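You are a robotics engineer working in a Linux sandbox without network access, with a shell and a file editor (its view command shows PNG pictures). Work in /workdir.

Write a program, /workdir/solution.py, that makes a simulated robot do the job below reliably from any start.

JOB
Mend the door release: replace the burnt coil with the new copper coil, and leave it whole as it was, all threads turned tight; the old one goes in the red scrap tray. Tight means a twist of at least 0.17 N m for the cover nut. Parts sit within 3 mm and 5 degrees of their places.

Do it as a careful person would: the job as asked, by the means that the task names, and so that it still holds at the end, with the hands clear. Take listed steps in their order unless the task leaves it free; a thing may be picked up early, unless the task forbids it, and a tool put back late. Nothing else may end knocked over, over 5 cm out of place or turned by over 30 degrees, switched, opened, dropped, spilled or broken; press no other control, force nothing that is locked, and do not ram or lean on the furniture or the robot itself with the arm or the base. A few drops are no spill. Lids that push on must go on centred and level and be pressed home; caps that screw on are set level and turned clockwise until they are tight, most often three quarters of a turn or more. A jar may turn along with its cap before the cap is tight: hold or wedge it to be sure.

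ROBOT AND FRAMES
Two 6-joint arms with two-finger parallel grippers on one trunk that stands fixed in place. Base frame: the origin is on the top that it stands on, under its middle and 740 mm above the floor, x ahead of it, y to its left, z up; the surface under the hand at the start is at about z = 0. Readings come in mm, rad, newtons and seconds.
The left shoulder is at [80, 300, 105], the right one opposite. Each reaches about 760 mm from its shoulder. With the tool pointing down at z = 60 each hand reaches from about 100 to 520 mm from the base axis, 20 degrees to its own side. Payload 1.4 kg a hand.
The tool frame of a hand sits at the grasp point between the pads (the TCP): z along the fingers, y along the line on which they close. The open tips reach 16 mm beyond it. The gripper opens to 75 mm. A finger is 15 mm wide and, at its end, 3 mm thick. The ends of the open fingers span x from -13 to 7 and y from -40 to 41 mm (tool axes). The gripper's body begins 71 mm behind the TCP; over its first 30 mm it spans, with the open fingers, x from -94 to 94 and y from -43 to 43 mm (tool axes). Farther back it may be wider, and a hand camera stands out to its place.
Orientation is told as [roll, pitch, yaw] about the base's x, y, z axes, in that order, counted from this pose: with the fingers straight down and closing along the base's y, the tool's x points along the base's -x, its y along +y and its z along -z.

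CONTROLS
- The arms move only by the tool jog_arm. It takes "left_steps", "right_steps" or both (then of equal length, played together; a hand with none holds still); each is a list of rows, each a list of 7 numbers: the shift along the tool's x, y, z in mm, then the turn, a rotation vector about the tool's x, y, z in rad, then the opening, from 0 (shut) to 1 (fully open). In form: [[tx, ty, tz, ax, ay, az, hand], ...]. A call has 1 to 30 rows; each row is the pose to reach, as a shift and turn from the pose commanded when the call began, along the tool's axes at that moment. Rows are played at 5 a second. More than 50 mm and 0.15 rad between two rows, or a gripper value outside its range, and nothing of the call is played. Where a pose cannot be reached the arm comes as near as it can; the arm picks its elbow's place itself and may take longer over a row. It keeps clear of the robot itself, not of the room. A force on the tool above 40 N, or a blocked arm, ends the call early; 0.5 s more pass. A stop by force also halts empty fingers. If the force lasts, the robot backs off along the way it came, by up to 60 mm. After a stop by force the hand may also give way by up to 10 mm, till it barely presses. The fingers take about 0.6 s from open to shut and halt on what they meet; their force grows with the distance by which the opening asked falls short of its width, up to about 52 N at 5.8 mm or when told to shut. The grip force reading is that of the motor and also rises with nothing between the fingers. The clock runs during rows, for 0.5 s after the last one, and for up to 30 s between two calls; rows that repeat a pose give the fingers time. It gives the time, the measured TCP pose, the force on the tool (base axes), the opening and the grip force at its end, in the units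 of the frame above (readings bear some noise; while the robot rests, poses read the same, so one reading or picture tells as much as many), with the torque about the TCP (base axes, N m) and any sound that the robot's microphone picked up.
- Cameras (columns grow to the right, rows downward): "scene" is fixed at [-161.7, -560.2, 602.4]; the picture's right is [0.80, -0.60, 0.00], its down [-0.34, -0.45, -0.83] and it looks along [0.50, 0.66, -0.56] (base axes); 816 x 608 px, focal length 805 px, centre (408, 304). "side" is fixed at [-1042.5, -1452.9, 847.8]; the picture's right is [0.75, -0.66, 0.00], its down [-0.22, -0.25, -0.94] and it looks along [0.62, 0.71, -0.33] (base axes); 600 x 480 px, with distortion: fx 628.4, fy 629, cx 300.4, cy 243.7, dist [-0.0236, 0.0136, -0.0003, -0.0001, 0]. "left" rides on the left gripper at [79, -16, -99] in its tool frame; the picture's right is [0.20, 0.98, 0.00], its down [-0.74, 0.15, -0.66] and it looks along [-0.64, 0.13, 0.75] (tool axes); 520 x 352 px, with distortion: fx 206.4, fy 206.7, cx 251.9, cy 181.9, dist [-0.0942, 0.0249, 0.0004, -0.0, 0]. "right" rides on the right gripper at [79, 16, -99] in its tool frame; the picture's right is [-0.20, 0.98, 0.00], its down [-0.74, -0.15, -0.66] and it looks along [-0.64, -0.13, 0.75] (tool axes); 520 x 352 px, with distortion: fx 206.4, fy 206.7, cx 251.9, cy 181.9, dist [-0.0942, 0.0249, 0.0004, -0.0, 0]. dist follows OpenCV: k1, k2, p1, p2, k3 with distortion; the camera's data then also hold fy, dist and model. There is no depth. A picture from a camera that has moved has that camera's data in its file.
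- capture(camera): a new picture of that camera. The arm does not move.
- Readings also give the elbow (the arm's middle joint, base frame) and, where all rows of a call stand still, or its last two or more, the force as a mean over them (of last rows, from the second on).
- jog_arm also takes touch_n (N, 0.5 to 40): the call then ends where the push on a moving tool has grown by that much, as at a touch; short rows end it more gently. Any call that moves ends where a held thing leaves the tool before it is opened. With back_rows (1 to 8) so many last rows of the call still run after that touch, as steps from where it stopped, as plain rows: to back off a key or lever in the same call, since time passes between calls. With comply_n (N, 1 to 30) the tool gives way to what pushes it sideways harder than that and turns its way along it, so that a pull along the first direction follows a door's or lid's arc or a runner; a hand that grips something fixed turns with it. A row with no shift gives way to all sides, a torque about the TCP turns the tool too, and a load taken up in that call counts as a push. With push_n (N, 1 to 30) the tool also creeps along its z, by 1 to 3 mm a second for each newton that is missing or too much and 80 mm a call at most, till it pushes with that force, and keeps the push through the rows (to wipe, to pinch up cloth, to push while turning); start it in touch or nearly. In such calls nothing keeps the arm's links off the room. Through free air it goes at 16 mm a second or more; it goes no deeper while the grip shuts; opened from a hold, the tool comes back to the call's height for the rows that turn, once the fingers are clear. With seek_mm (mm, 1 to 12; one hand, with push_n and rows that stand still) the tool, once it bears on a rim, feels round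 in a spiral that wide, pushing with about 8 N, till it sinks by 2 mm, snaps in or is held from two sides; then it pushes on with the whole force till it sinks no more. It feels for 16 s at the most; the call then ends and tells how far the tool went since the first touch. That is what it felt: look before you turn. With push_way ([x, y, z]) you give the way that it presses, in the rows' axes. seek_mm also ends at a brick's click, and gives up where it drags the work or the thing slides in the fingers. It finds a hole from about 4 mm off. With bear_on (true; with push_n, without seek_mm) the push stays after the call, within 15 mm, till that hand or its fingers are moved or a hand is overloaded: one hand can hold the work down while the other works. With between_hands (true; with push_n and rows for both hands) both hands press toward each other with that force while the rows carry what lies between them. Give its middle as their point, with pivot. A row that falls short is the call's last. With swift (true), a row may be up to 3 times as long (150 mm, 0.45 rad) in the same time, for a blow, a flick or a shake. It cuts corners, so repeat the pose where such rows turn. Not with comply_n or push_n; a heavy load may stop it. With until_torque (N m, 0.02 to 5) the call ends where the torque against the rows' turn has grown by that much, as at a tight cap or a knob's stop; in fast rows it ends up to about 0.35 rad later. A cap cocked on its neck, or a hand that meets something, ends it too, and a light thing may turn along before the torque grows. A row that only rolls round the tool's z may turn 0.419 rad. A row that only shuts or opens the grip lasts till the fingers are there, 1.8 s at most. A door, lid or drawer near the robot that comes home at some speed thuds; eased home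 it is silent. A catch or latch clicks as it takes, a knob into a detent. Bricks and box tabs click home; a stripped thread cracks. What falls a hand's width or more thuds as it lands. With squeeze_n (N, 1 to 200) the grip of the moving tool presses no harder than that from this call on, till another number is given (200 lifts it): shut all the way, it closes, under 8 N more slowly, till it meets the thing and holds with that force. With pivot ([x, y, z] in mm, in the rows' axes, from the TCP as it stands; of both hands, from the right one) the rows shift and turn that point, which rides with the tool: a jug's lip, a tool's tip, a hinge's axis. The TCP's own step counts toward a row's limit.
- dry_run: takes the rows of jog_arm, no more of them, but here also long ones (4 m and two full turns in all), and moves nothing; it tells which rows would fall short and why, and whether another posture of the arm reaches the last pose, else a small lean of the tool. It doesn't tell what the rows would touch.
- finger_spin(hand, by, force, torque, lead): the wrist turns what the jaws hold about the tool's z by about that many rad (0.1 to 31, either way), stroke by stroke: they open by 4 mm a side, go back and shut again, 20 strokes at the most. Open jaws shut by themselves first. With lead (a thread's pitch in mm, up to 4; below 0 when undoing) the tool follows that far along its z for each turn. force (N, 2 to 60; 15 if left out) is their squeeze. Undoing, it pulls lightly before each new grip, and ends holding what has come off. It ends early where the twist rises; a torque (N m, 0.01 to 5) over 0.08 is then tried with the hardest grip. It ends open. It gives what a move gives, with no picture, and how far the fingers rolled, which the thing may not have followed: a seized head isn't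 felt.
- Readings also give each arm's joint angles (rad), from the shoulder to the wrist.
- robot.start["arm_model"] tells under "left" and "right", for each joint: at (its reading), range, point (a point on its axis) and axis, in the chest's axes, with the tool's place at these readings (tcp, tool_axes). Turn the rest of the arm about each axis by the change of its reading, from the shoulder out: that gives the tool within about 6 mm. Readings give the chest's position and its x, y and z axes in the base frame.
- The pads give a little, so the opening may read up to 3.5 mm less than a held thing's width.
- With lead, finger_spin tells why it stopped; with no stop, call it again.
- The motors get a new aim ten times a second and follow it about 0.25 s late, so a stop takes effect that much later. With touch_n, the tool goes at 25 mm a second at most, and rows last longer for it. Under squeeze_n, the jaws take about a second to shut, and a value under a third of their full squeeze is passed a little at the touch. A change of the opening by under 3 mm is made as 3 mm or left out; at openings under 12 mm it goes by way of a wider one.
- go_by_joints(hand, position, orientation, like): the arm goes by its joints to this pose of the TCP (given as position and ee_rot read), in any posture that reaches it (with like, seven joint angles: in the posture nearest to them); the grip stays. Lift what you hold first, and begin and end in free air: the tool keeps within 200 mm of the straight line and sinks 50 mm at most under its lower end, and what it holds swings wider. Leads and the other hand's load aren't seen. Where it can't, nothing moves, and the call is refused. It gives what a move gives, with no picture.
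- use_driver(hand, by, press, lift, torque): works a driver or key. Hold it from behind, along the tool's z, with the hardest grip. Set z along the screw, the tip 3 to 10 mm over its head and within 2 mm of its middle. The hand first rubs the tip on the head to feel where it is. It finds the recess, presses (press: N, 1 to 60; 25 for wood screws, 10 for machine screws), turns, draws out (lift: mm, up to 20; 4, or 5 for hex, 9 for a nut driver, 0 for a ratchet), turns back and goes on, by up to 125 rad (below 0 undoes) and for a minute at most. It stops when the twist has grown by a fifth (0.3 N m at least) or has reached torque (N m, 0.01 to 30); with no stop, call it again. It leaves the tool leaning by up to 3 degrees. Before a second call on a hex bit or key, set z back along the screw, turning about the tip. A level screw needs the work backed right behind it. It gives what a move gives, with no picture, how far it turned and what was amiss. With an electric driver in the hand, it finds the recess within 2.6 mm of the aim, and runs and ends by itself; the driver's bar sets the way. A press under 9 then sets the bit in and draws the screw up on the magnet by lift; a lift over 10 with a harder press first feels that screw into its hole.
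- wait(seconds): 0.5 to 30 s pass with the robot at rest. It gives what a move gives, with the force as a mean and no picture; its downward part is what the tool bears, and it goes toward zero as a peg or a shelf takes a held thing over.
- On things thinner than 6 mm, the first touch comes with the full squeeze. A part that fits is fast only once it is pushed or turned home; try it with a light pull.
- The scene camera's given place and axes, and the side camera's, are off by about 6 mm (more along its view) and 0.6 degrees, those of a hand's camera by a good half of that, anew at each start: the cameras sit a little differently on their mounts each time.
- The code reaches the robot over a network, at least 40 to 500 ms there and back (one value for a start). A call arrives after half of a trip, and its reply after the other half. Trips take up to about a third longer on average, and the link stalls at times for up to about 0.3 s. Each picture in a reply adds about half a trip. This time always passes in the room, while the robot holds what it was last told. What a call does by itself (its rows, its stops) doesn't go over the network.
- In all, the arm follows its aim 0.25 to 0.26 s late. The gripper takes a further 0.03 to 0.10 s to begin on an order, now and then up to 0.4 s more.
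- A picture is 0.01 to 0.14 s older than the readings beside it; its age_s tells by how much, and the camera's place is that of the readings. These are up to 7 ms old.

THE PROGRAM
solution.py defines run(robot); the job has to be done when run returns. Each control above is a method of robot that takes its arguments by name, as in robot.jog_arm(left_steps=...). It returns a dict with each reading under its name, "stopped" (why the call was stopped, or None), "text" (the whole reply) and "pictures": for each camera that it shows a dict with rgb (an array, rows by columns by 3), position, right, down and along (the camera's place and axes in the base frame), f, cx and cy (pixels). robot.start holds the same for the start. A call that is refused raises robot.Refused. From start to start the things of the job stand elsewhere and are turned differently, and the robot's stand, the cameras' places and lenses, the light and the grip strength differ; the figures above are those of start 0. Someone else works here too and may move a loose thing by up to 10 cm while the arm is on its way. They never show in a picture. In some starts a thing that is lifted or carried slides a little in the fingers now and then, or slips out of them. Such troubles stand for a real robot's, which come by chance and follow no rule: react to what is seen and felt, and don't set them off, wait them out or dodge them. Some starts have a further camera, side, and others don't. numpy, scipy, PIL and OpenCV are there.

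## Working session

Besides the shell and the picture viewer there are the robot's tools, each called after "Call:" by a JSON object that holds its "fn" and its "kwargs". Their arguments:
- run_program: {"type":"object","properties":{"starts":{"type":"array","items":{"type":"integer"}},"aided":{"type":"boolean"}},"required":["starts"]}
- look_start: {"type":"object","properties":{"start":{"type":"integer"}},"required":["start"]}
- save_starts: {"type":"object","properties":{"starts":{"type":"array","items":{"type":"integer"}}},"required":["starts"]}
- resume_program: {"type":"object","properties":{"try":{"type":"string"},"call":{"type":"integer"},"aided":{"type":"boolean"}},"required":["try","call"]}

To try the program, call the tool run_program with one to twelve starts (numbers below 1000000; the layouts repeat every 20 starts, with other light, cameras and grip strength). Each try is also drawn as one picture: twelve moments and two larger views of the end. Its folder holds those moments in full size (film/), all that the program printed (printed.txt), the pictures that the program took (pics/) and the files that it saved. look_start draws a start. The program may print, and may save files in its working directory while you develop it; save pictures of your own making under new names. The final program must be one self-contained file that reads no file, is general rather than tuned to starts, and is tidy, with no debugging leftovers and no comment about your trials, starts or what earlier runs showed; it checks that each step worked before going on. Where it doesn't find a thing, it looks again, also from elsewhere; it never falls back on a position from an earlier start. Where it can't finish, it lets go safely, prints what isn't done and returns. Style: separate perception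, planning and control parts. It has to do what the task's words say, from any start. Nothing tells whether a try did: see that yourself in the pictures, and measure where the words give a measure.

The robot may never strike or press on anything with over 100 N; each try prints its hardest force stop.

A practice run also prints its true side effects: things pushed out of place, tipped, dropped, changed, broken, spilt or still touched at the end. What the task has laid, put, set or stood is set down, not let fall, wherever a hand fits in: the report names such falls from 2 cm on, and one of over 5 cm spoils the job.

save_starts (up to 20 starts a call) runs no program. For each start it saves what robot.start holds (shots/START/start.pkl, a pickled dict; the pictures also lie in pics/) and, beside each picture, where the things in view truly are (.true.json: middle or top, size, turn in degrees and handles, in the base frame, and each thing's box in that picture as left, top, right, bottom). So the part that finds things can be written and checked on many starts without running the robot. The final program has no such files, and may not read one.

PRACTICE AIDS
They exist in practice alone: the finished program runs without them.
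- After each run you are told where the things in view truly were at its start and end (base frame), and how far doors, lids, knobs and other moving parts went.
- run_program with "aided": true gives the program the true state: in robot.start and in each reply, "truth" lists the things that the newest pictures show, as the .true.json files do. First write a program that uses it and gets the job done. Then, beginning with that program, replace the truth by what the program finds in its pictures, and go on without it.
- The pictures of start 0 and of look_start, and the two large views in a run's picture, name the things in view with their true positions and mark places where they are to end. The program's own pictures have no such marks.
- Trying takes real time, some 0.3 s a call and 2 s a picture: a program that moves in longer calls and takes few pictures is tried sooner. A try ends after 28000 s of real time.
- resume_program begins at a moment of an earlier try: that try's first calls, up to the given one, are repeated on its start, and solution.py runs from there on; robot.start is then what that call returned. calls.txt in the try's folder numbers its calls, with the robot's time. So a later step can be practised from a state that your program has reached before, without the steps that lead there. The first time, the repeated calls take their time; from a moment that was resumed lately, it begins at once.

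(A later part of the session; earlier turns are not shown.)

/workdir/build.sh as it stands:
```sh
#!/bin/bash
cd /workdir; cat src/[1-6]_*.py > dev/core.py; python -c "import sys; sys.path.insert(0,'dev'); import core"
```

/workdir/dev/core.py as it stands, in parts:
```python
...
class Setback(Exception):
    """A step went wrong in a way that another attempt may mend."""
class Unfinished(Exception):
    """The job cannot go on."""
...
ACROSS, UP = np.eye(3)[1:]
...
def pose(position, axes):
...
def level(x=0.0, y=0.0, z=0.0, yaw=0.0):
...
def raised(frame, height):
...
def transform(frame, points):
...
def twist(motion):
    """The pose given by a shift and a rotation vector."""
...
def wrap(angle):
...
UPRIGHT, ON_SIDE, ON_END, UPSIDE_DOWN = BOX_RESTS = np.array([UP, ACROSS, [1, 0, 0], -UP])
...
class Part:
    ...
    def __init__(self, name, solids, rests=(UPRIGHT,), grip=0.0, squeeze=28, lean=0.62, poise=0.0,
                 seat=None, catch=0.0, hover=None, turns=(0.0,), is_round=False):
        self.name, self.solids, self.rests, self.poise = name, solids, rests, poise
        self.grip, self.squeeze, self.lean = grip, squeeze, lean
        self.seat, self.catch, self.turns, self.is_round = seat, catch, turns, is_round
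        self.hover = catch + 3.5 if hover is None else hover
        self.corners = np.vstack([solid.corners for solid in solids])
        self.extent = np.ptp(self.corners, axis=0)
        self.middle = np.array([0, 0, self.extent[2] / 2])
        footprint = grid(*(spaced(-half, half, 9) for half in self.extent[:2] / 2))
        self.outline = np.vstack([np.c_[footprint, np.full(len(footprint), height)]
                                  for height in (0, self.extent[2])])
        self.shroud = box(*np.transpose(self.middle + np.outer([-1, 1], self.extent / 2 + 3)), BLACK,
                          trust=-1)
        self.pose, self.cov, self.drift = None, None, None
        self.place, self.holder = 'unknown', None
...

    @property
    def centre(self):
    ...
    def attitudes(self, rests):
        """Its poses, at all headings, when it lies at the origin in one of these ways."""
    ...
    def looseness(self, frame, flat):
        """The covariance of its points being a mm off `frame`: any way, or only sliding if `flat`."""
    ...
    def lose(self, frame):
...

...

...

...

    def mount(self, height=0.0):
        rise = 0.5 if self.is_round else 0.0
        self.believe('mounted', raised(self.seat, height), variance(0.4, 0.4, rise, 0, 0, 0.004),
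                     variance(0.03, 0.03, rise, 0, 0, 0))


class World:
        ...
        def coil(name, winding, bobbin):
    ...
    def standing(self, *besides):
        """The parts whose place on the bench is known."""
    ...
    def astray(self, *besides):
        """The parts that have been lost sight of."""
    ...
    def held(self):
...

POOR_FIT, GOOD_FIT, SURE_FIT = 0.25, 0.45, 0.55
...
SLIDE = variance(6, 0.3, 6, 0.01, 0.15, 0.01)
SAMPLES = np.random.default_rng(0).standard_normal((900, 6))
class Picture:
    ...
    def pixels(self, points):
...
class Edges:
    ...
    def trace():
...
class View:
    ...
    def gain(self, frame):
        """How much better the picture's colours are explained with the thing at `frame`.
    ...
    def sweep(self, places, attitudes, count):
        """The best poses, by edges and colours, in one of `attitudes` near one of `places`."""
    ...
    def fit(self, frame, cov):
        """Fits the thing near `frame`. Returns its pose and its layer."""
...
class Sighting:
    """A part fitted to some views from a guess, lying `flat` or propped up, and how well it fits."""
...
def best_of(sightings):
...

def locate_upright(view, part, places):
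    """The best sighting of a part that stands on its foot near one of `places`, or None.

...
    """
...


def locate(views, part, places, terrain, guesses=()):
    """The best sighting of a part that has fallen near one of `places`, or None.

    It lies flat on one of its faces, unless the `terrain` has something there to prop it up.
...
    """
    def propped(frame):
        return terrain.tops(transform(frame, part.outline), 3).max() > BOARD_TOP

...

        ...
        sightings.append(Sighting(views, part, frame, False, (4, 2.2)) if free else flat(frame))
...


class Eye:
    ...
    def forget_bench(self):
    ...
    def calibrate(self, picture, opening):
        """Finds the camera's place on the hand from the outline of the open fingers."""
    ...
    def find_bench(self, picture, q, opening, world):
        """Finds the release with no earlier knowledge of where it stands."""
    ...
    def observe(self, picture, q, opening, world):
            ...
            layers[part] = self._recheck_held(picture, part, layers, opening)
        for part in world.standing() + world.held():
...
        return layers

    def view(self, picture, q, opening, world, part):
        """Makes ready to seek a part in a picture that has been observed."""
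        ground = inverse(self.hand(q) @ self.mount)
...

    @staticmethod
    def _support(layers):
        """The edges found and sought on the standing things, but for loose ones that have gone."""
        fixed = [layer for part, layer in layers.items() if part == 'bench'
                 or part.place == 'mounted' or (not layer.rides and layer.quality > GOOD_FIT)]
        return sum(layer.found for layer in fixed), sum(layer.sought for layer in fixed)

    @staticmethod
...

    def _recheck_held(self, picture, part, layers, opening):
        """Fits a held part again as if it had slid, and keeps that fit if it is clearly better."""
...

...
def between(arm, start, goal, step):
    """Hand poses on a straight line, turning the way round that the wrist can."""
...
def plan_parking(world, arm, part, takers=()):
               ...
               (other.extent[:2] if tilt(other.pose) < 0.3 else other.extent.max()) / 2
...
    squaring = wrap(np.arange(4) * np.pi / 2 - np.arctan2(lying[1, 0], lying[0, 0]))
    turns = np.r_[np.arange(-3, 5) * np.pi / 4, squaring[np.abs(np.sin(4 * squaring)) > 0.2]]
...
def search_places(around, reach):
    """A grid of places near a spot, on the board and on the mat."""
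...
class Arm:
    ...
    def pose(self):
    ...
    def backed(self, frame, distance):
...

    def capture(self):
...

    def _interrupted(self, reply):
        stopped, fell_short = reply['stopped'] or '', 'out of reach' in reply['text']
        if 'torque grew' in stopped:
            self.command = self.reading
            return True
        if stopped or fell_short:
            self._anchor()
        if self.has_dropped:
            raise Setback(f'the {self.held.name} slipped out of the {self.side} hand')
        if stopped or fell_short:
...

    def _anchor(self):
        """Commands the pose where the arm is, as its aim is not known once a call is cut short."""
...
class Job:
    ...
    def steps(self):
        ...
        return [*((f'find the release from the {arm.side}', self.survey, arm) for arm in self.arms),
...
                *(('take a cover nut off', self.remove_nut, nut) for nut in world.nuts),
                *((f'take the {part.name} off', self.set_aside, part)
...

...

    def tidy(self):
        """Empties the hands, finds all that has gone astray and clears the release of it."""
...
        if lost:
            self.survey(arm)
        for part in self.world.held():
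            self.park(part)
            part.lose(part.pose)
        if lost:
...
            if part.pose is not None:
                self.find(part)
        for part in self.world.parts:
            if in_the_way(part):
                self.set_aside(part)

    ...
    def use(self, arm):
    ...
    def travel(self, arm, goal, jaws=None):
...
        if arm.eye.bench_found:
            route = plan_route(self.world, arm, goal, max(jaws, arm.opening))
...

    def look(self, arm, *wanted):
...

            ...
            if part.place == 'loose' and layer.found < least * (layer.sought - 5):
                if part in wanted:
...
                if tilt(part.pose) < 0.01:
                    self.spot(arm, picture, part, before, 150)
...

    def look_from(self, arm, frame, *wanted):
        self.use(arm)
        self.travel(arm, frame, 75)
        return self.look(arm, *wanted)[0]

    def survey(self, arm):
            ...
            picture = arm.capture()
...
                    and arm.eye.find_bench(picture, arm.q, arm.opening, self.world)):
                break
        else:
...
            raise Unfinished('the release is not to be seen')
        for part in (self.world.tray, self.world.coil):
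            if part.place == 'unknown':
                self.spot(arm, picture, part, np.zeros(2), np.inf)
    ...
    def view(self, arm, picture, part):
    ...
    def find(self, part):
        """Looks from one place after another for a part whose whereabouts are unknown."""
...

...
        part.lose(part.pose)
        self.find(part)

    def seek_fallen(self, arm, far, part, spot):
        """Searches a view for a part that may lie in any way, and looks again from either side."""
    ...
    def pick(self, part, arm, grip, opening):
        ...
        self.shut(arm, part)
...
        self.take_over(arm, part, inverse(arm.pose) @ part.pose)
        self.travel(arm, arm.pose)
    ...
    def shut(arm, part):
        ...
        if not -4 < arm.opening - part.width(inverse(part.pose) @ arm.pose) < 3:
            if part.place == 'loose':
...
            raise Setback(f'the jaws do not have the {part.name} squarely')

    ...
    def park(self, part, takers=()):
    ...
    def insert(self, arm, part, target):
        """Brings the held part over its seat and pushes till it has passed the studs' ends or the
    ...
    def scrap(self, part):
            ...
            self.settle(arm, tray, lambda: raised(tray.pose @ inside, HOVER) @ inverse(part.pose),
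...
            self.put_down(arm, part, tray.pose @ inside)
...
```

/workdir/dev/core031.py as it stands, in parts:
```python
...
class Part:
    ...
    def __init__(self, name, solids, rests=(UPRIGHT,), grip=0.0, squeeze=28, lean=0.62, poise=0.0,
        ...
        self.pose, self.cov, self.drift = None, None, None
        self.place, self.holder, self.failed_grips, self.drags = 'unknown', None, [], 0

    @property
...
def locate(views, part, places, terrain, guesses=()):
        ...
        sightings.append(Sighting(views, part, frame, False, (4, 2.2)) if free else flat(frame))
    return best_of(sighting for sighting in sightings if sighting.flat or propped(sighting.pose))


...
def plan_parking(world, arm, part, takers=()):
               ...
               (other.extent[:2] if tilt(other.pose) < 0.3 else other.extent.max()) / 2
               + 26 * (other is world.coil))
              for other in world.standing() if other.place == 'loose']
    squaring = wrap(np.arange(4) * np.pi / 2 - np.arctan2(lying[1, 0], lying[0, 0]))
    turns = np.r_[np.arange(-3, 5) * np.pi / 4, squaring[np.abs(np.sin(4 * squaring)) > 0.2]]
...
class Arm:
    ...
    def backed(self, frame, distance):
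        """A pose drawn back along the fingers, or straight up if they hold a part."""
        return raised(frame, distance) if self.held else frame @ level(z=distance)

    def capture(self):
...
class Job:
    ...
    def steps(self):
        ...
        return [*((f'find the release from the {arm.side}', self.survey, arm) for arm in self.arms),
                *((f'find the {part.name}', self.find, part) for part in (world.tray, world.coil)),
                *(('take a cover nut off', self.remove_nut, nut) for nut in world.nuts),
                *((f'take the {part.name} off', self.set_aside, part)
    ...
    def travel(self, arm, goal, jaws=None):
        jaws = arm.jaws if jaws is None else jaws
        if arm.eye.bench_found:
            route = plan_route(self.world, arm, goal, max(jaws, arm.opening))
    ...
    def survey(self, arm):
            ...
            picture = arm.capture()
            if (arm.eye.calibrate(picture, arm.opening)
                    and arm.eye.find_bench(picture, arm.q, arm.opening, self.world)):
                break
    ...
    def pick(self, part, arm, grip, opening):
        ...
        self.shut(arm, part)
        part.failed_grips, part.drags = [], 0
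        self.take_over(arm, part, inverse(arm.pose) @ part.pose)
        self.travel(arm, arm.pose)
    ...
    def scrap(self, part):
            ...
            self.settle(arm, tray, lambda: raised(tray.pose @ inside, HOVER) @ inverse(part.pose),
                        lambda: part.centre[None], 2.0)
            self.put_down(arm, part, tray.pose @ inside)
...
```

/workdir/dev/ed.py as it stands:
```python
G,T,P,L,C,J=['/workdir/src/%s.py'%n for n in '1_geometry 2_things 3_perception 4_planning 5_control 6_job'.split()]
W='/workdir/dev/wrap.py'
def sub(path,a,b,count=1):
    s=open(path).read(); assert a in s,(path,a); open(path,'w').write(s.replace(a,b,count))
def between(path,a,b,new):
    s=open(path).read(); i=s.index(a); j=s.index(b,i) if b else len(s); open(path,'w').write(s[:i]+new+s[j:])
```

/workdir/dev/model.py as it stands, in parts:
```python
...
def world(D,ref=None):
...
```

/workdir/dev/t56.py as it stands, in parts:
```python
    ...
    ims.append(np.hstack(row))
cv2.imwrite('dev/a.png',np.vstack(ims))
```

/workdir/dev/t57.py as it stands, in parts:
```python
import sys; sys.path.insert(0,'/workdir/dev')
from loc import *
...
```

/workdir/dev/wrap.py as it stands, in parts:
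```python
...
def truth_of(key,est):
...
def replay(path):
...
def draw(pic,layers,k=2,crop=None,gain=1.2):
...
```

```bash
cd /workdir; for f in src/*.py; do :; done; ./build.sh; cmp dev/core.py dev/core031.py && mkdir -p dev/src_031 && cp src/*.py dev/src_031/ && PYTHONPATH=dev python3 - <<'EOF'
from ed import *
# A: quarter-turned guesses, haze for far sightings, close look at the tray
between(P,'def locate_upright(view','def locate(views','''def locate_upright(view, part, places):
    """The best sighting of a part that stands on its foot near one of `places`, or None.

    A part that is nearly square looks much the same a quarter turn round, so that is tried too.
    """
    frames = view.sweep(places, part.attitudes([UPRIGHT]), 4)
    return best_of([Sighting([view], part, frame, True) for frame in frames]
                   + [Sighting([view], part, frame @ level(yaw=np.pi / 2), True, (4, 2.2))
                      for frame in frames[:2]])


''')
sub(P,'''        for part in world.standing() + world.held():
            if layers[part].quality > GOOD_FIT:
                part.pose = part.pose @ twist(layers[part].offset)
                part.cov = layers[part].fitted_cov
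        return layers
''','''        for part in world.standing() + world.held():
            self._refine(part, layers[part])
        return layers
''')
sub(P,'''    def _recheck_held(self''','''    @staticmethod
    def _refine(part, layer):
        """Takes over a good fit of a part, unless it is from too far off to tell anything new."""
        beyond = max(0, np.linalg.norm(layer.pose[:3, 3]) - SHARP_RANGE) * (part.place == 'loose')
        haze = part.drift * (beyond / 20) ** 2
        if layer.quality > GOOD_FIT and np.trace(haze) <= np.trace(part.cov):
            part.pose, part.cov = part.pose @ twist(layer.offset), layer.fitted_cov + haze

    def _recheck_held(self''')
sub(P,'''POOR_FIT, GOOD_FIT, SURE_FIT = 0.25, 0.45, 0.55
''','''POOR_FIT, GOOD_FIT, SURE_FIT = 0.25, 0.45, 0.55
SHARP_RANGE = 200.0
''')
sub(J,'''                *((f'find the {part.name}', self.find, part) for part in (world.tray, world.coil)),
''','''                ('find the scrap tray', self.find_afresh, world.tray),
                ('find the new coil', self.find, world.coil),
''')
sub(J,'''    def seek_fallen(self''','''    def find_afresh(self, part):
        """Finds a part from right above, taking a sighting from afar only as a hint."""
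        part.lose(part.pose)
        self.find(part)

    def seek_fallen(self''')
# B: parking keeps off a lost part
sub(L,'''               + 26 * (other is world.coil))
              for other in world.standing() if other.place == 'loose']
''','''               + 26 * (other is world.coil) + 70 * (other.place == 'unknown'))
              for other in world.standing() + world.astray() if other.place != 'mounted']
''')
# C: back off in the fingers' plane
sub(C,'''        """A pose drawn back along the fingers, or straight up if they hold a part."""
        return raised(frame, distance) if self.held else frame @ level(z=distance)
''','''        """A pose drawn back upward; empty fingers keep to their planes, to pass what is between."""
        way = UP if self.held else UP - frame[2, 1] * frame[:3, 1]
        return level(*distance * way / np.linalg.norm(way)) @ frame
''')
# D: refuted poses
sub(T,'''        self.place, self.holder, self.failed_grips, self.drags = 'unknown', None, [], 0
''','''        self.place, self.holder = 'unknown', None
        self.forget_failures()
''')
sub(T,'''    def mount(self, height=0.0):''','''    def refute(self):
        """Notes that it does not lie as it was believed to."""
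        self.refuted.append(self.pose)
        self.lose(self.pose)

    def refutals(self, frame):
        """How often it has turned out not to lie about like this."""
        return sum(np.linalg.norm(transform(other - frame, self.middle)) < 8
                   and other[:3, 2] @ frame[:3, 2] > 0.9 for other in self.refuted)

    def forget_failures(self):
        self.failed_grips, self.refuted, self.drags = [], [], 0

    def mount(self, height=0.0):''')
sub(P,'''    return best_of(sighting for sighting in sightings if sighting.flat or propped(sighting.pose))
''','''    sightings = [sighting for sighting in sightings if sighting.flat or propped(sighting.pose)]
    rivals = [best_of(sightings), *(sighting for sighting in sightings if sighting.sure)]
    return max(rivals, key=lambda rival: rival and rival.rank * 0.6 ** part.refutals(rival.pose))
''')
sub(P,'''    It lies flat on one of its faces, unless the `terrain` has something there to prop it up.
''','''    It lies flat on one of its faces, unless the `terrain` has something there to prop it up.
    A pose that has been refuted gives way to a sure rival.
''')
sub(J,'''                if part in wanted:
                    part.lose(part.pose)
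''','''                if part in wanted:
                    part.refute()
''')
sub(J,'''            if part.place == 'loose':
                part.lose(part.pose)
            raise Setback(f'the jaws''','''            if part.place == 'loose':
                part.refute()
            raise Setback(f'the jaws''')
sub(J,'''        part.failed_grips, part.drags = [], 0
''','''        part.forget_failures()
''')
# E: survey before parking
between(J,'    def tidy(self):','        for part in self.world.parts:\n            if in_the_way','''    def tidy(self):
        """Empties the hands, finds all that has gone astray and clears the release of it."""
        arm, lost = self.active, self.active.eye.misses > 1
        if lost:
            self.survey(arm)
        for part in self.world.held():
            self.park(part)
            part.lose(part.pose)
        if lost:
            self.survey(next(other for other in self.arms if other is not arm))
        for part in reversed(self.world.parts):
            if part.pose is not None:
                self.find(part)
''')
sub(J,'''        jaws = arm.jaws if jaws is None else jaws
        if arm.eye.bench_found''','''        jaws = arm.jaws if jaws is None or arm.held else jaws
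        if arm.eye.bench_found''')
sub(J,'''        self.use(arm)
        arm.eye.forget_bench()
''','''        self.use(arm)
        earlier = copy.copy(arm.eye)
        arm.eye.forget_bench()
''')
sub(J,'''            if (arm.eye.calibrate(picture, arm.opening)
''','''            if ((arm.held or arm.eye.calibrate(picture, arm.opening))
''')
sub(J,'''        else:
            raise Unfinished('the release is not to be seen')
''','''        else:
            arm.eye = earlier
            raise Unfinished('the release is not to be seen')
''')
# F: anchor after any stop but a torque's; wider tolerance over the tray
between(C,'    def _interrupted(self','        if self.has_dropped:\n            raise','''    def _interrupted(self, reply):
        stopped, fell_short = reply['stopped'] or '', 'out of reach' in reply['text']
        if 'torque grew' in stopped:
            self.command = self.reading
            return True
        if stopped or fell_short:
            self._anchor()
''')
sub(J,'''                        lambda: part.centre[None], 2.0)''','''                        lambda: part.centre[None], 4.0)''')
EOF
./build.sh; awk 'length>104' dev/core.py; diff dev/core031.py dev/core.py | head -220
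```

```text
321c321,322
<         self.place, self.holder, self.failed_grips, self.drags = 'unknown', None, [], 0
---
>         self.place, self.holder = 'unknown', None
>         self.forget_failures()
396a398,410
>     def refute(self):
>         """Notes that it does not lie as it was believed to."""
>         self.refuted.append(self.pose)
>         self.lose(self.pose)
> 
>     def refutals(self, frame):
>         """How often it has turned out not to lie about like this."""
>         return sum(np.linalg.norm(transform(other - frame, self.middle)) < 8
>                    and other[:3, 2] @ frame[:3, 2] > 0.9 for other in self.refuted)
> 
>     def forget_failures(self):
>         self.failed_grips, self.refuted, self.drags = [], [], 0
> 
451a466
> SHARP_RANGE = 200.0
829,831c844,851
<     """The best sighting of a part that stands on its foot near one of `places`, or None."""
<     return best_of(Sighting([view], part, frame, True)
<                    for frame in view.sweep(places, part.attitudes([UPRIGHT]), 4))
---
>     """The best sighting of a part that stands on its foot near one of `places`, or None.
> 
>     A part that is nearly square looks much the same a quarter turn round, so that is tried too.
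>     """
>     frames = view.sweep(places, part.attitudes([UPRIGHT]), 4)
>     return best_of([Sighting([view], part, frame, True) for frame in frames]
>                    + [Sighting([view], part, frame @ level(yaw=np.pi / 2), True, (4, 2.2))
>                       for frame in frames[:2]])
837a858
>     A pose that has been refuted gives way to a sure rival.
857c878,880
<     return best_of(sighting for sighting in sightings if sighting.flat or propped(sighting.pose))
---
>     sightings = [sighting for sighting in sightings if sighting.flat or propped(sighting.pose)]
>     rivals = [best_of(sightings), *(sighting for sighting in sightings if sighting.sure)]
>     return max(rivals, key=lambda rival: rival and rival.rank * 0.6 ** part.refutals(rival.pose))
939,941c962
<             if layers[part].quality > GOOD_FIT:
<                 part.pose = part.pose @ twist(layers[part].offset)
<                 part.cov = layers[part].fitted_cov
---
>             self._refine(part, layers[part])
979a1001,1008
>     @staticmethod
>     def _refine(part, layer):
>         """Takes over a good fit of a part, unless it is from too far off to tell anything new."""
>         beyond = max(0, np.linalg.norm(layer.pose[:3, 3]) - SHARP_RANGE) * (part.place == 'loose')
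>         haze = part.drift * (beyond / 20) ** 2
>         if layer.quality > GOOD_FIT and np.trace(haze) <= np.trace(part.cov):
>             part.pose, part.cov = part.pose @ twist(layer.offset), layer.fitted_cov + haze
> 
1291,1292c1320,1321
<                + 26 * (other is world.coil))
<               for other in world.standing() if other.place == 'loose']
---
>                + 26 * (other is world.coil) + 70 * (other.place == 'unknown'))
>               for other in world.standing() + world.astray() if other.place != 'mounted']
1425,1426c1454,1456
<         """A pose drawn back along the fingers, or straight up if they hold a part."""
<         return raised(frame, distance) if self.held else frame @ level(z=distance)
---
>         """A pose drawn back upward; empty fingers keep to their planes, to pass what is between."""
>         way = UP if self.held else UP - frame[2, 1] * frame[:3, 1]
>         return level(*distance * way / np.linalg.norm(way)) @ frame
1538,1541d1567
<         if 'commanded pose is now the measured' in stopped:
<             self.command, self.adrift = self.reading, False
<         elif stopped or fell_short:
<             self._anchor()
1542a1569
>             self.command = self.reading
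1543a1571,1572
>         if stopped or fell_short:
>             self._anchor()
1589c1618,1619
<                 *((f'find the {part.name}', self.find, part) for part in (world.tray, world.coil)),
---
>                 ('find the scrap tray', self.find_afresh, world.tray),
>                 ('find the new coil', self.find, world.coil),
1621a1652,1654
>         arm, lost = self.active, self.active.eye.misses > 1
>         if lost:
>             self.survey(arm)
1625,1629c1658,1660
<         if self.active.eye.misses > 1:
<             self.rest(self.active)
<             for arm in self.arms:
<                 self.survey(arm)
<         for part in self.world.parts:
---
>         if lost:
>             self.survey(next(other for other in self.arms if other is not arm))
>         for part in reversed(self.world.parts):
1655c1686
<         jaws = arm.jaws if jaws is None else jaws
---
>         jaws = arm.jaws if jaws is None or arm.held else jaws
1676c1707
<                     part.lose(part.pose)
---
>                     part.refute()
1689a1721
>         earlier = copy.copy(arm.eye)
1694c1726
<             if (arm.eye.calibrate(picture, arm.opening)
---
>             if ((arm.held or arm.eye.calibrate(picture, arm.opening))
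1697a1730
>             arm.eye = earlier
1729a1763,1767
>     def find_afresh(self, part):
>         """Finds a part from right above, taking a sighting from afar only as a hint."""
>         part.lose(part.pose)
>         self.find(part)
> 
1779c1817
<         part.failed_grips, part.drags = [], 0
---
>         part.forget_failures()
1802c1840
<                 part.lose(part.pose)
---
>                 part.refute()
1900c1938
<                         lambda: part.centre[None], 2.0)
---
>                         lambda: part.centre[None], 4.0)
```

```bash
cd /workdir; grep -c go_by_joints runs/02[4-9]*/trace.txt runs/031*/trace.txt | grep -v ':0'; grep -h go_by_joints runs/031*/trace.txt | head -3 | cut -c1-420; export OMP_NUM_THREADS=1; (timeout 550 python dev/t30.py 031 0 > /tmp/a0.txt 2>&1 &) ; timeout 550 python dev/t30.py 031 1 > /tmp/a1.txt 2>&1; sleep 5; cat /tmp/a0.txt /tmp/a1.txt
```

```text
runs/025_start53/trace.txt:2
runs/029_start131/trace.txt:7
runs/031_start162/trace.txt:13
[366] REFUSED go_by_joints it found no way there; nothing moved
[367]     go_by_joints left 0 {'hand': 'left', 'position': [250.0, 214.0, 82.8], 'orientation': [-0.016, -0.688, -0.314], 'like': [0.464, -0.757, 0.0, 2.569, 0.648, 1.649, 0.115]} t 944.6 w 75.0 F [-1.0, 0.0, 0.0] Mz -0.02 
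[369]     go_by_joints left 0 {'hand': 'left', 'position': [249.8, 214.1, 82.6], 'orientation': [-0.017, -0.686, -0.314], 'like': [0.463, -0.759, 0.0, 2.571, 0.648, 1.648, 0.115]} t 946.3 w 75.0 F [-0.8, 0.5, 0.5] Mz -0.02 
41 | True d18.3 11s tray:0.78/476 e1.3 8s coil:0.82/42 e1.4 3s | True d20.9 10s tray:0.76/371 e1.3 8s coil:0.38/14 e493.7 3s
43 | True d11.9 10s tray:0.74/208 e1.8 6s coil:0.30/15 e422.6 3s | True d4.2 10s tray:0.91/284 e0.9 9s coil:0.83/33 e1.1 3s
48 | True d6.0 11s tray:0.76/353 e1.3 9s coil:0.66/24 e1.2 3s | True d19.6 10s tray:0.77/265 e1.2 9s coil:0.29/3 e546.6 3s
52 | True d34.2 10s tray:0.07/-108 e649.7 4s coil:0.77/45 e0.8 2s | True d6.4 11s tray:0.78/234 e1.2 7s coil:0.71/58 e1.4 3s
58 | True d14.2 11s tray:0.81/365 e1.2 9s coil:0.80/47 e0.7 4s | True d22.1 10s tray:0.90/292 e1.2 9s coil:0.34/5 e472.5 3s
42 | True d19.2 11s tray:0.63/516 e6.9 7s coil:0.57/22 e2.2 3s | True d2.5 10s tray:0.67/378 e1.5 9s coil:0.36/6 e509.9 3s
47 | True d24.5 10s tray:0.00/-84 e687.9 4s coil:0.79/40 e1.0 3s | True d30.7 11s tray:0.88/265 e2.3 8s coil:0.66/42 e1.8 3s
51 | True d16.1 11s tray:0.80/336 e1.3 9s coil:0.75/29 e0.8 4s | True d32.9 10s tray:0.88/298 e1.7 9s coil:0.34/4 e535.6 4s
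54 | True d14.4 10s tray:0.87/244 e1.5 7s coil:0.34/8 e492.9 4s | True d14.3 11s tray:0.96/233 e0.8 9s coil:0.66/23 e2.0 4s
61 | True d27.7 11s tray:0.71/434 e6.8 7s coil:0.82/41 e1.2 3s | True d26.4 11s tray:0.81/364 e1.1 8s coil:0.34/11 e493.9 3s
72 | True d35.1 10s tray:0.00/-119 e655.6 3s coil:0.60/37 e0.9 2s | True d5.4 12s tray:0.75/179 e6.0 6s coil:0.66/64 e1.2 3s
```

```bash
cd /workdir; cat > dev/t58.py <<'EOF'
import sys,glob; sys.path.insert(0,'/workdir/dev')
from core import *
import core,wrap,numpy as np,cv2
ims=[]
for a in sys.argv[1:]:
    r,k=a.split(':'); x=sorted(glob.glob(f'runs/{r}/look_*.pkl'))[int(k)]
    e,pic,q,op,w=wrap.replay(x); e.forget_bench(); w.tray.lose(None); w.coil.lose(None); e.find_bench(pic,q,op,w); p=w.tray
    v=e.view(pic,q,op,w,p); frames=v.sweep(search_places(np.zeros(2),np.inf),p.attitudes([UPRIGHT]),4)
    t=wrap.truth_of('tray',np.zeros(3)); c=np.array(t['centre'])-wrap.S.origin; print(a,'truth',c,t['size'],t.get('turn'),t.keys())
    S=[Sighting([v],p,f,True) for f in frames]+[Sighting([v],p,f@level(yaw=np.pi/2),True,(4,2.2)) for f in frames[:2]]
    S+=[Sighting([v],p,level(c[0],c[1]-1,8,y),True) for y in (0,np.pi/2)]
    for f,s in zip(frames+frames+frames,S): print('  from',wrap.pf(f),'to',wrap.pf(s.pose),'ev %.0f q %.2f gain %.0f'%(s.evidence,s.quality,v.gain(s.pose)))
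    row=[]
    for s in (best_of(S[:6]),S[6],S[7]):
        F2,l=v.fit(s.pose,p.looseness(s.pose,True)*.3)
        u=pic.pixels(transform(v.ground,[c]))[0].astype(int); x0,y0=max(u[0]-60,0),max(u[1]-45,0)
        row.append(cv2.resize(wrap.draw(pic,[l],k=5,crop=(x0,y0,x0+120,y0+90),gain=1),(520,390)))
    ims.append(np.hstack(row))
cv2.imwrite('dev/a.png',np.vstack(ims))
EOF
OMP_NUM_THREADS=1 python dev/t58.py 031_start142:0 031_start161:0 031_start172:3
```

```text
031_start142:0 truth [  20. -275.   22.] [110.0, 100.0, 28.0] None dict_keys(['name', 'centre', 'size', 'yaw', 'tilt', 'foot_top_z'])
  from (18.0 -275.0 8.0)(0.0 0.0 87.7) to (20.9 -276.4 8.0)(0.0 0.0 90.0) ev 511 q 0.65 gain 482
  from (12.0 -272.0 8.0)(0.0 0.0 180.0) to (14.1 -271.4 8.0)(0.0 0.0 -180.0) ev 515 q 0.62 gain 489
  from (15.0 -272.0 8.0)(0.0 0.0 180.0) to (14.1 -271.4 8.0)(0.0 0.0 -179.9) ev 516 q 0.63 gain 489
  from (21.0 -275.0 8.0)(0.0 0.0 92.3) to (20.9 -276.3 8.0)(0.0 0.0 90.1) ev 511 q 0.65 gain 482
  from (18.0 -275.0 8.0)(0.0 0.0 87.7) to (14.1 -271.4 8.0)(0.0 0.0 -180.0) ev 515 q 0.62 gain 489
  from (12.0 -272.0 8.0)(0.0 0.0 180.0) to (20.9 -276.3 8.0)(0.0 0.0 -89.9) ev 511 q 0.65 gain 482
  from (15.0 -272.0 8.0)(0.0 0.0 180.0) to (15.3 -271.4 8.0)(0.0 0.0 0.1) ev 529 q 0.74 gain 490
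  from (21.0 -275.0 8.0)(0.0 0.0 92.3) to (20.9 -276.3 8.0)(0.0 0.0 90.1) ev 511 q 0.65 gain 482
031_start161:0 truth [  20. -275.   22.] [110.0, 100.0, 28.0] None dict_keys(['name', 'centre', 'size', 'yaw', 'tilt', 'foot_top_z'])
  from (12.0 -269.0 8.0)(0.0 0.0 180.0) to (14.4 -271.2 8.0)(0.0 0.0 -180.0) ev 434 q 0.71 gain 400
  from (18.0 -275.0 8.0)(0.0 0.0 87.7) to (20.5 -276.1 8.0)(0.0 0.0 89.9) ev 432 q 0.75 gain 388
  from (21.0 -275.0 8.0)(0.0 0.0 92.3) to (20.5 -276.1 8.0)(0.0 0.0 90.0) ev 427 q 0.71 gain 388
  from (18.0 -275.0 8.0)(0.0 0.0 87.7) to (20.5 -276.1 8.0)(0.0 0.0 89.9) ev 432 q 0.75 gain 388
  from (12.0 -269.0 8.0)(0.0 0.0 180.0) to (20.6 -276.1 8.0)(0.0 0.0 -90.1) ev 427 q 0.71 gain 388
  from (18.0 -275.0 8.0)(0.0 0.0 87.7) to (14.5 -271.2 8.0)(0.0 0.0 -180.0) ev 432 q 0.70 gain 400
  from (21.0 -275.0 8.0)(0.0 0.0 92.3) to (14.7 -271.2 8.0)(0.0 0.0 0.1) ev 435 q 0.73 gain 399
  from (18.0 -275.0 8.0)(0.0 0.0 87.7) to (20.5 -276.1 8.0)(0.0 0.0 89.9) ev 429 q 0.72 gain 388
031_start172:3 truth [  20. -275.   22.] [110.0, 100.0, 28.0] None dict_keys(['name', 'centre', 'size', 'yaw', 'tilt', 'foot_top_z'])
  from (21.0 -275.0 8.0)(0.0 0.0 92.3) to (21.5 -276.7 8.0)(0.0 0.0 90.1) ev 174 q 0.69 gain 145
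  from (21.0 -275.0 8.0)(0.0 0.0 92.3) to (21.5 -276.7 8.0)(0.0 0.0 90.1) ev 174 q 0.69 gain 145
  from (12.0 -272.0 8.0)(0.0 0.0 180.0) to (14.9 -271.7 8.0)(0.0 0.0 -179.8) ev 178 q 0.74 gain 148
  from (15.0 -272.0 8.0)(0.0 0.0 180.0) to (15.0 -271.7 8.0)(0.0 0.0 -179.7) ev 179 q 0.75 gain 148
  from (21.0 -275.0 8.0)(0.0 0.0 92.3) to (15.1 -271.7 8.0)(0.0 0.0 -179.7) ev 178 q 0.75 gain 147
  from (21.0 -275.0 8.0)(0.0 0.0 92.3) to (15.1 -271.7 8.0)(0.0 0.0 -179.7) ev 178 q 0.75 gain 147
  from (12.0 -272.0 8.0)(0.0 0.0 180.0) to (15.3 -271.8 8.0)(0.0 0.0 0.5) ev 180 q 0.77 gain 148
  from (15.0 -272.0 8.0)(0.0 0.0 180.0) to (21.4 -276.7 8.0)(0.0 0.0 90.0) ev 174 q 0.69 gain 145
```

View /workdir/dev/a.png

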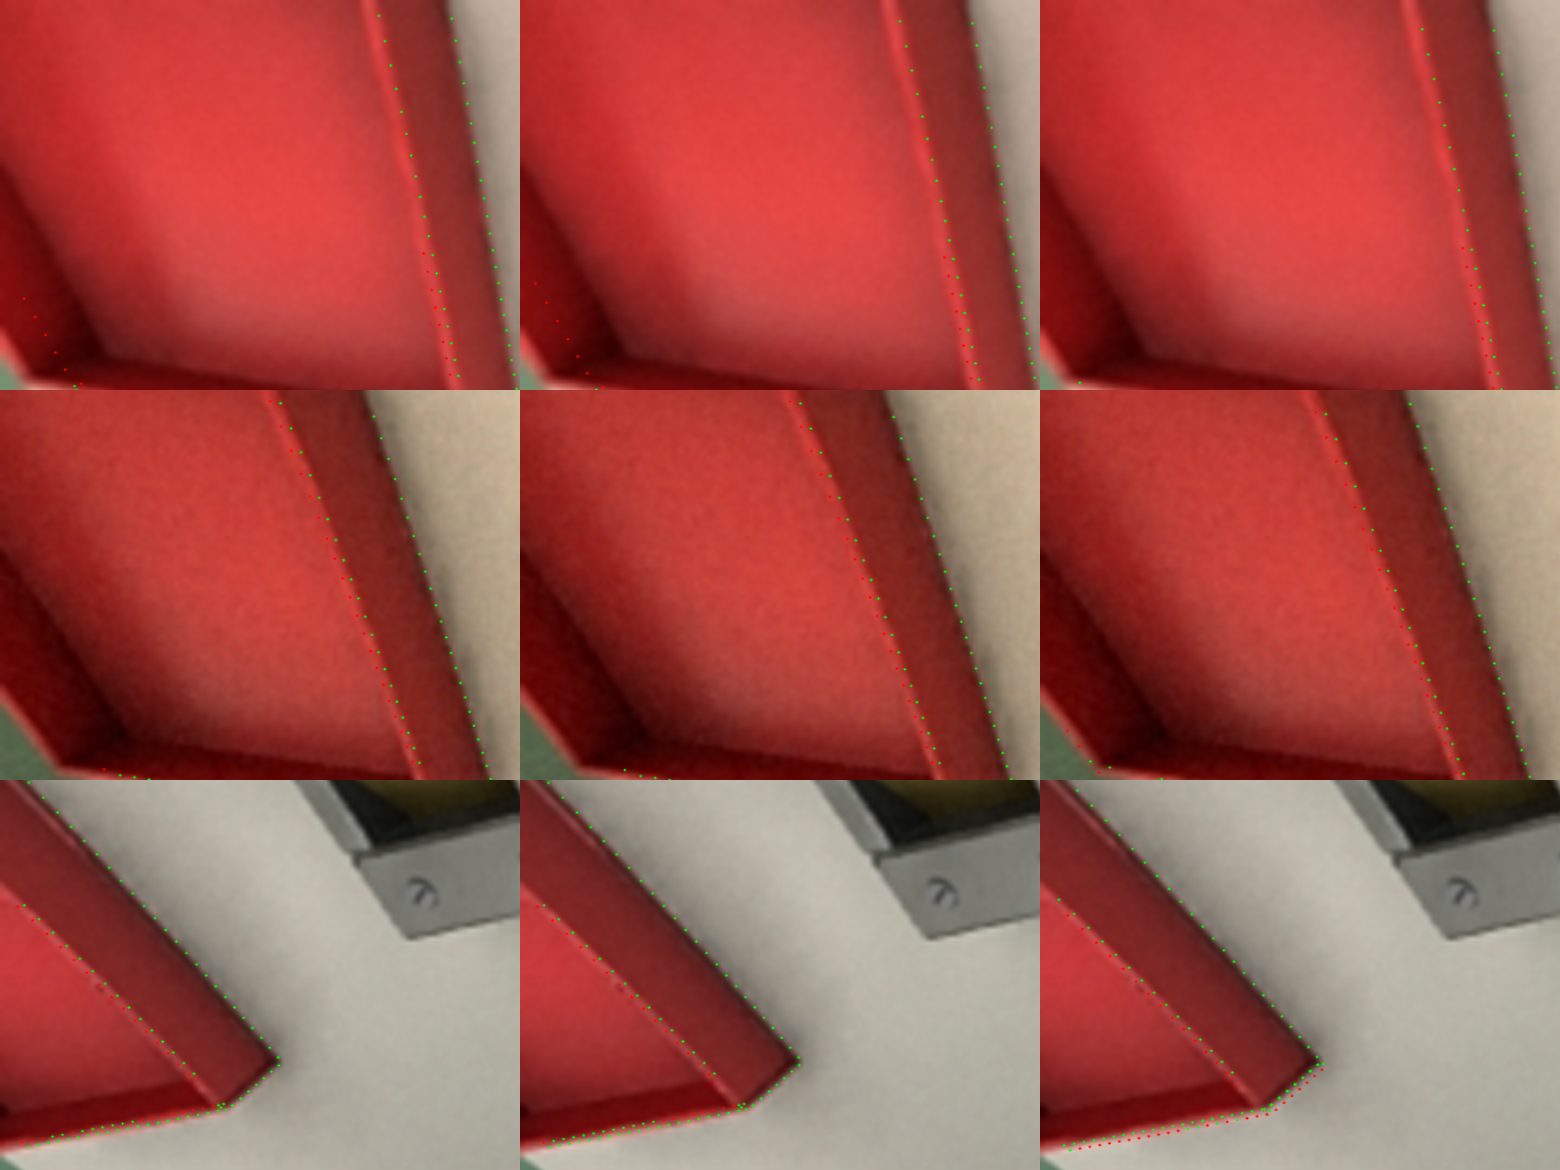

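```bash
cd /workdir; PYTHONPATH=dev python3 - <<'EOF'
from ed import *
between(P,'def locate_upright(view','def locate(views','''def locate_upright(view, part, places):
    """The best sighting of a part that stands on its foot near one of `places`, or None."""
    return best_of(Sighting([view], part, frame, True)
                   for frame in view.sweep(places, part.attitudes([UPRIGHT]), 4))


''')
sub(J,'''        """Finds a part from right above, taking a sighting from afar only as a hint."""''','''        """Finds a part from right above, as a sighting from afar may show too little of it."""''')
EOF
./build.sh; awk 'length>104' dev/core.py; cp dev/core.py dev/core032.py; cp solution.py dev/solution_keep.py
cat > dev/solution_wrap.py <<'EOF'
import sys; sys.path.insert(0,'/workdir/dev')
import wrap
def run(robot):
    k=int(abs(sum(robot.start['right_position']))*10)
    wrap.run(robot,drop=0.3,bias=2.5*(k%2),shift=9 if k%3==0 else None)
EOF
cp dev/solution_wrap.py solution.py; cat dev/inc.sh
```

```text
#!/bin/bash
# inc.sh RUNPREFIX : list incidents
for r in /workdir/runs/$1*; do echo "== $(basename $r): $(grep CHECKPOINT $r/trace.txt | awk '{printf "%s@%s ",$4,$6}')"; grep -E "RAISED|LOOK FAILED|REFUSED|Traceback" $r/trace.txt | awk '{if($1!=p)print; p=$1}' | cut -c1-110; done
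```

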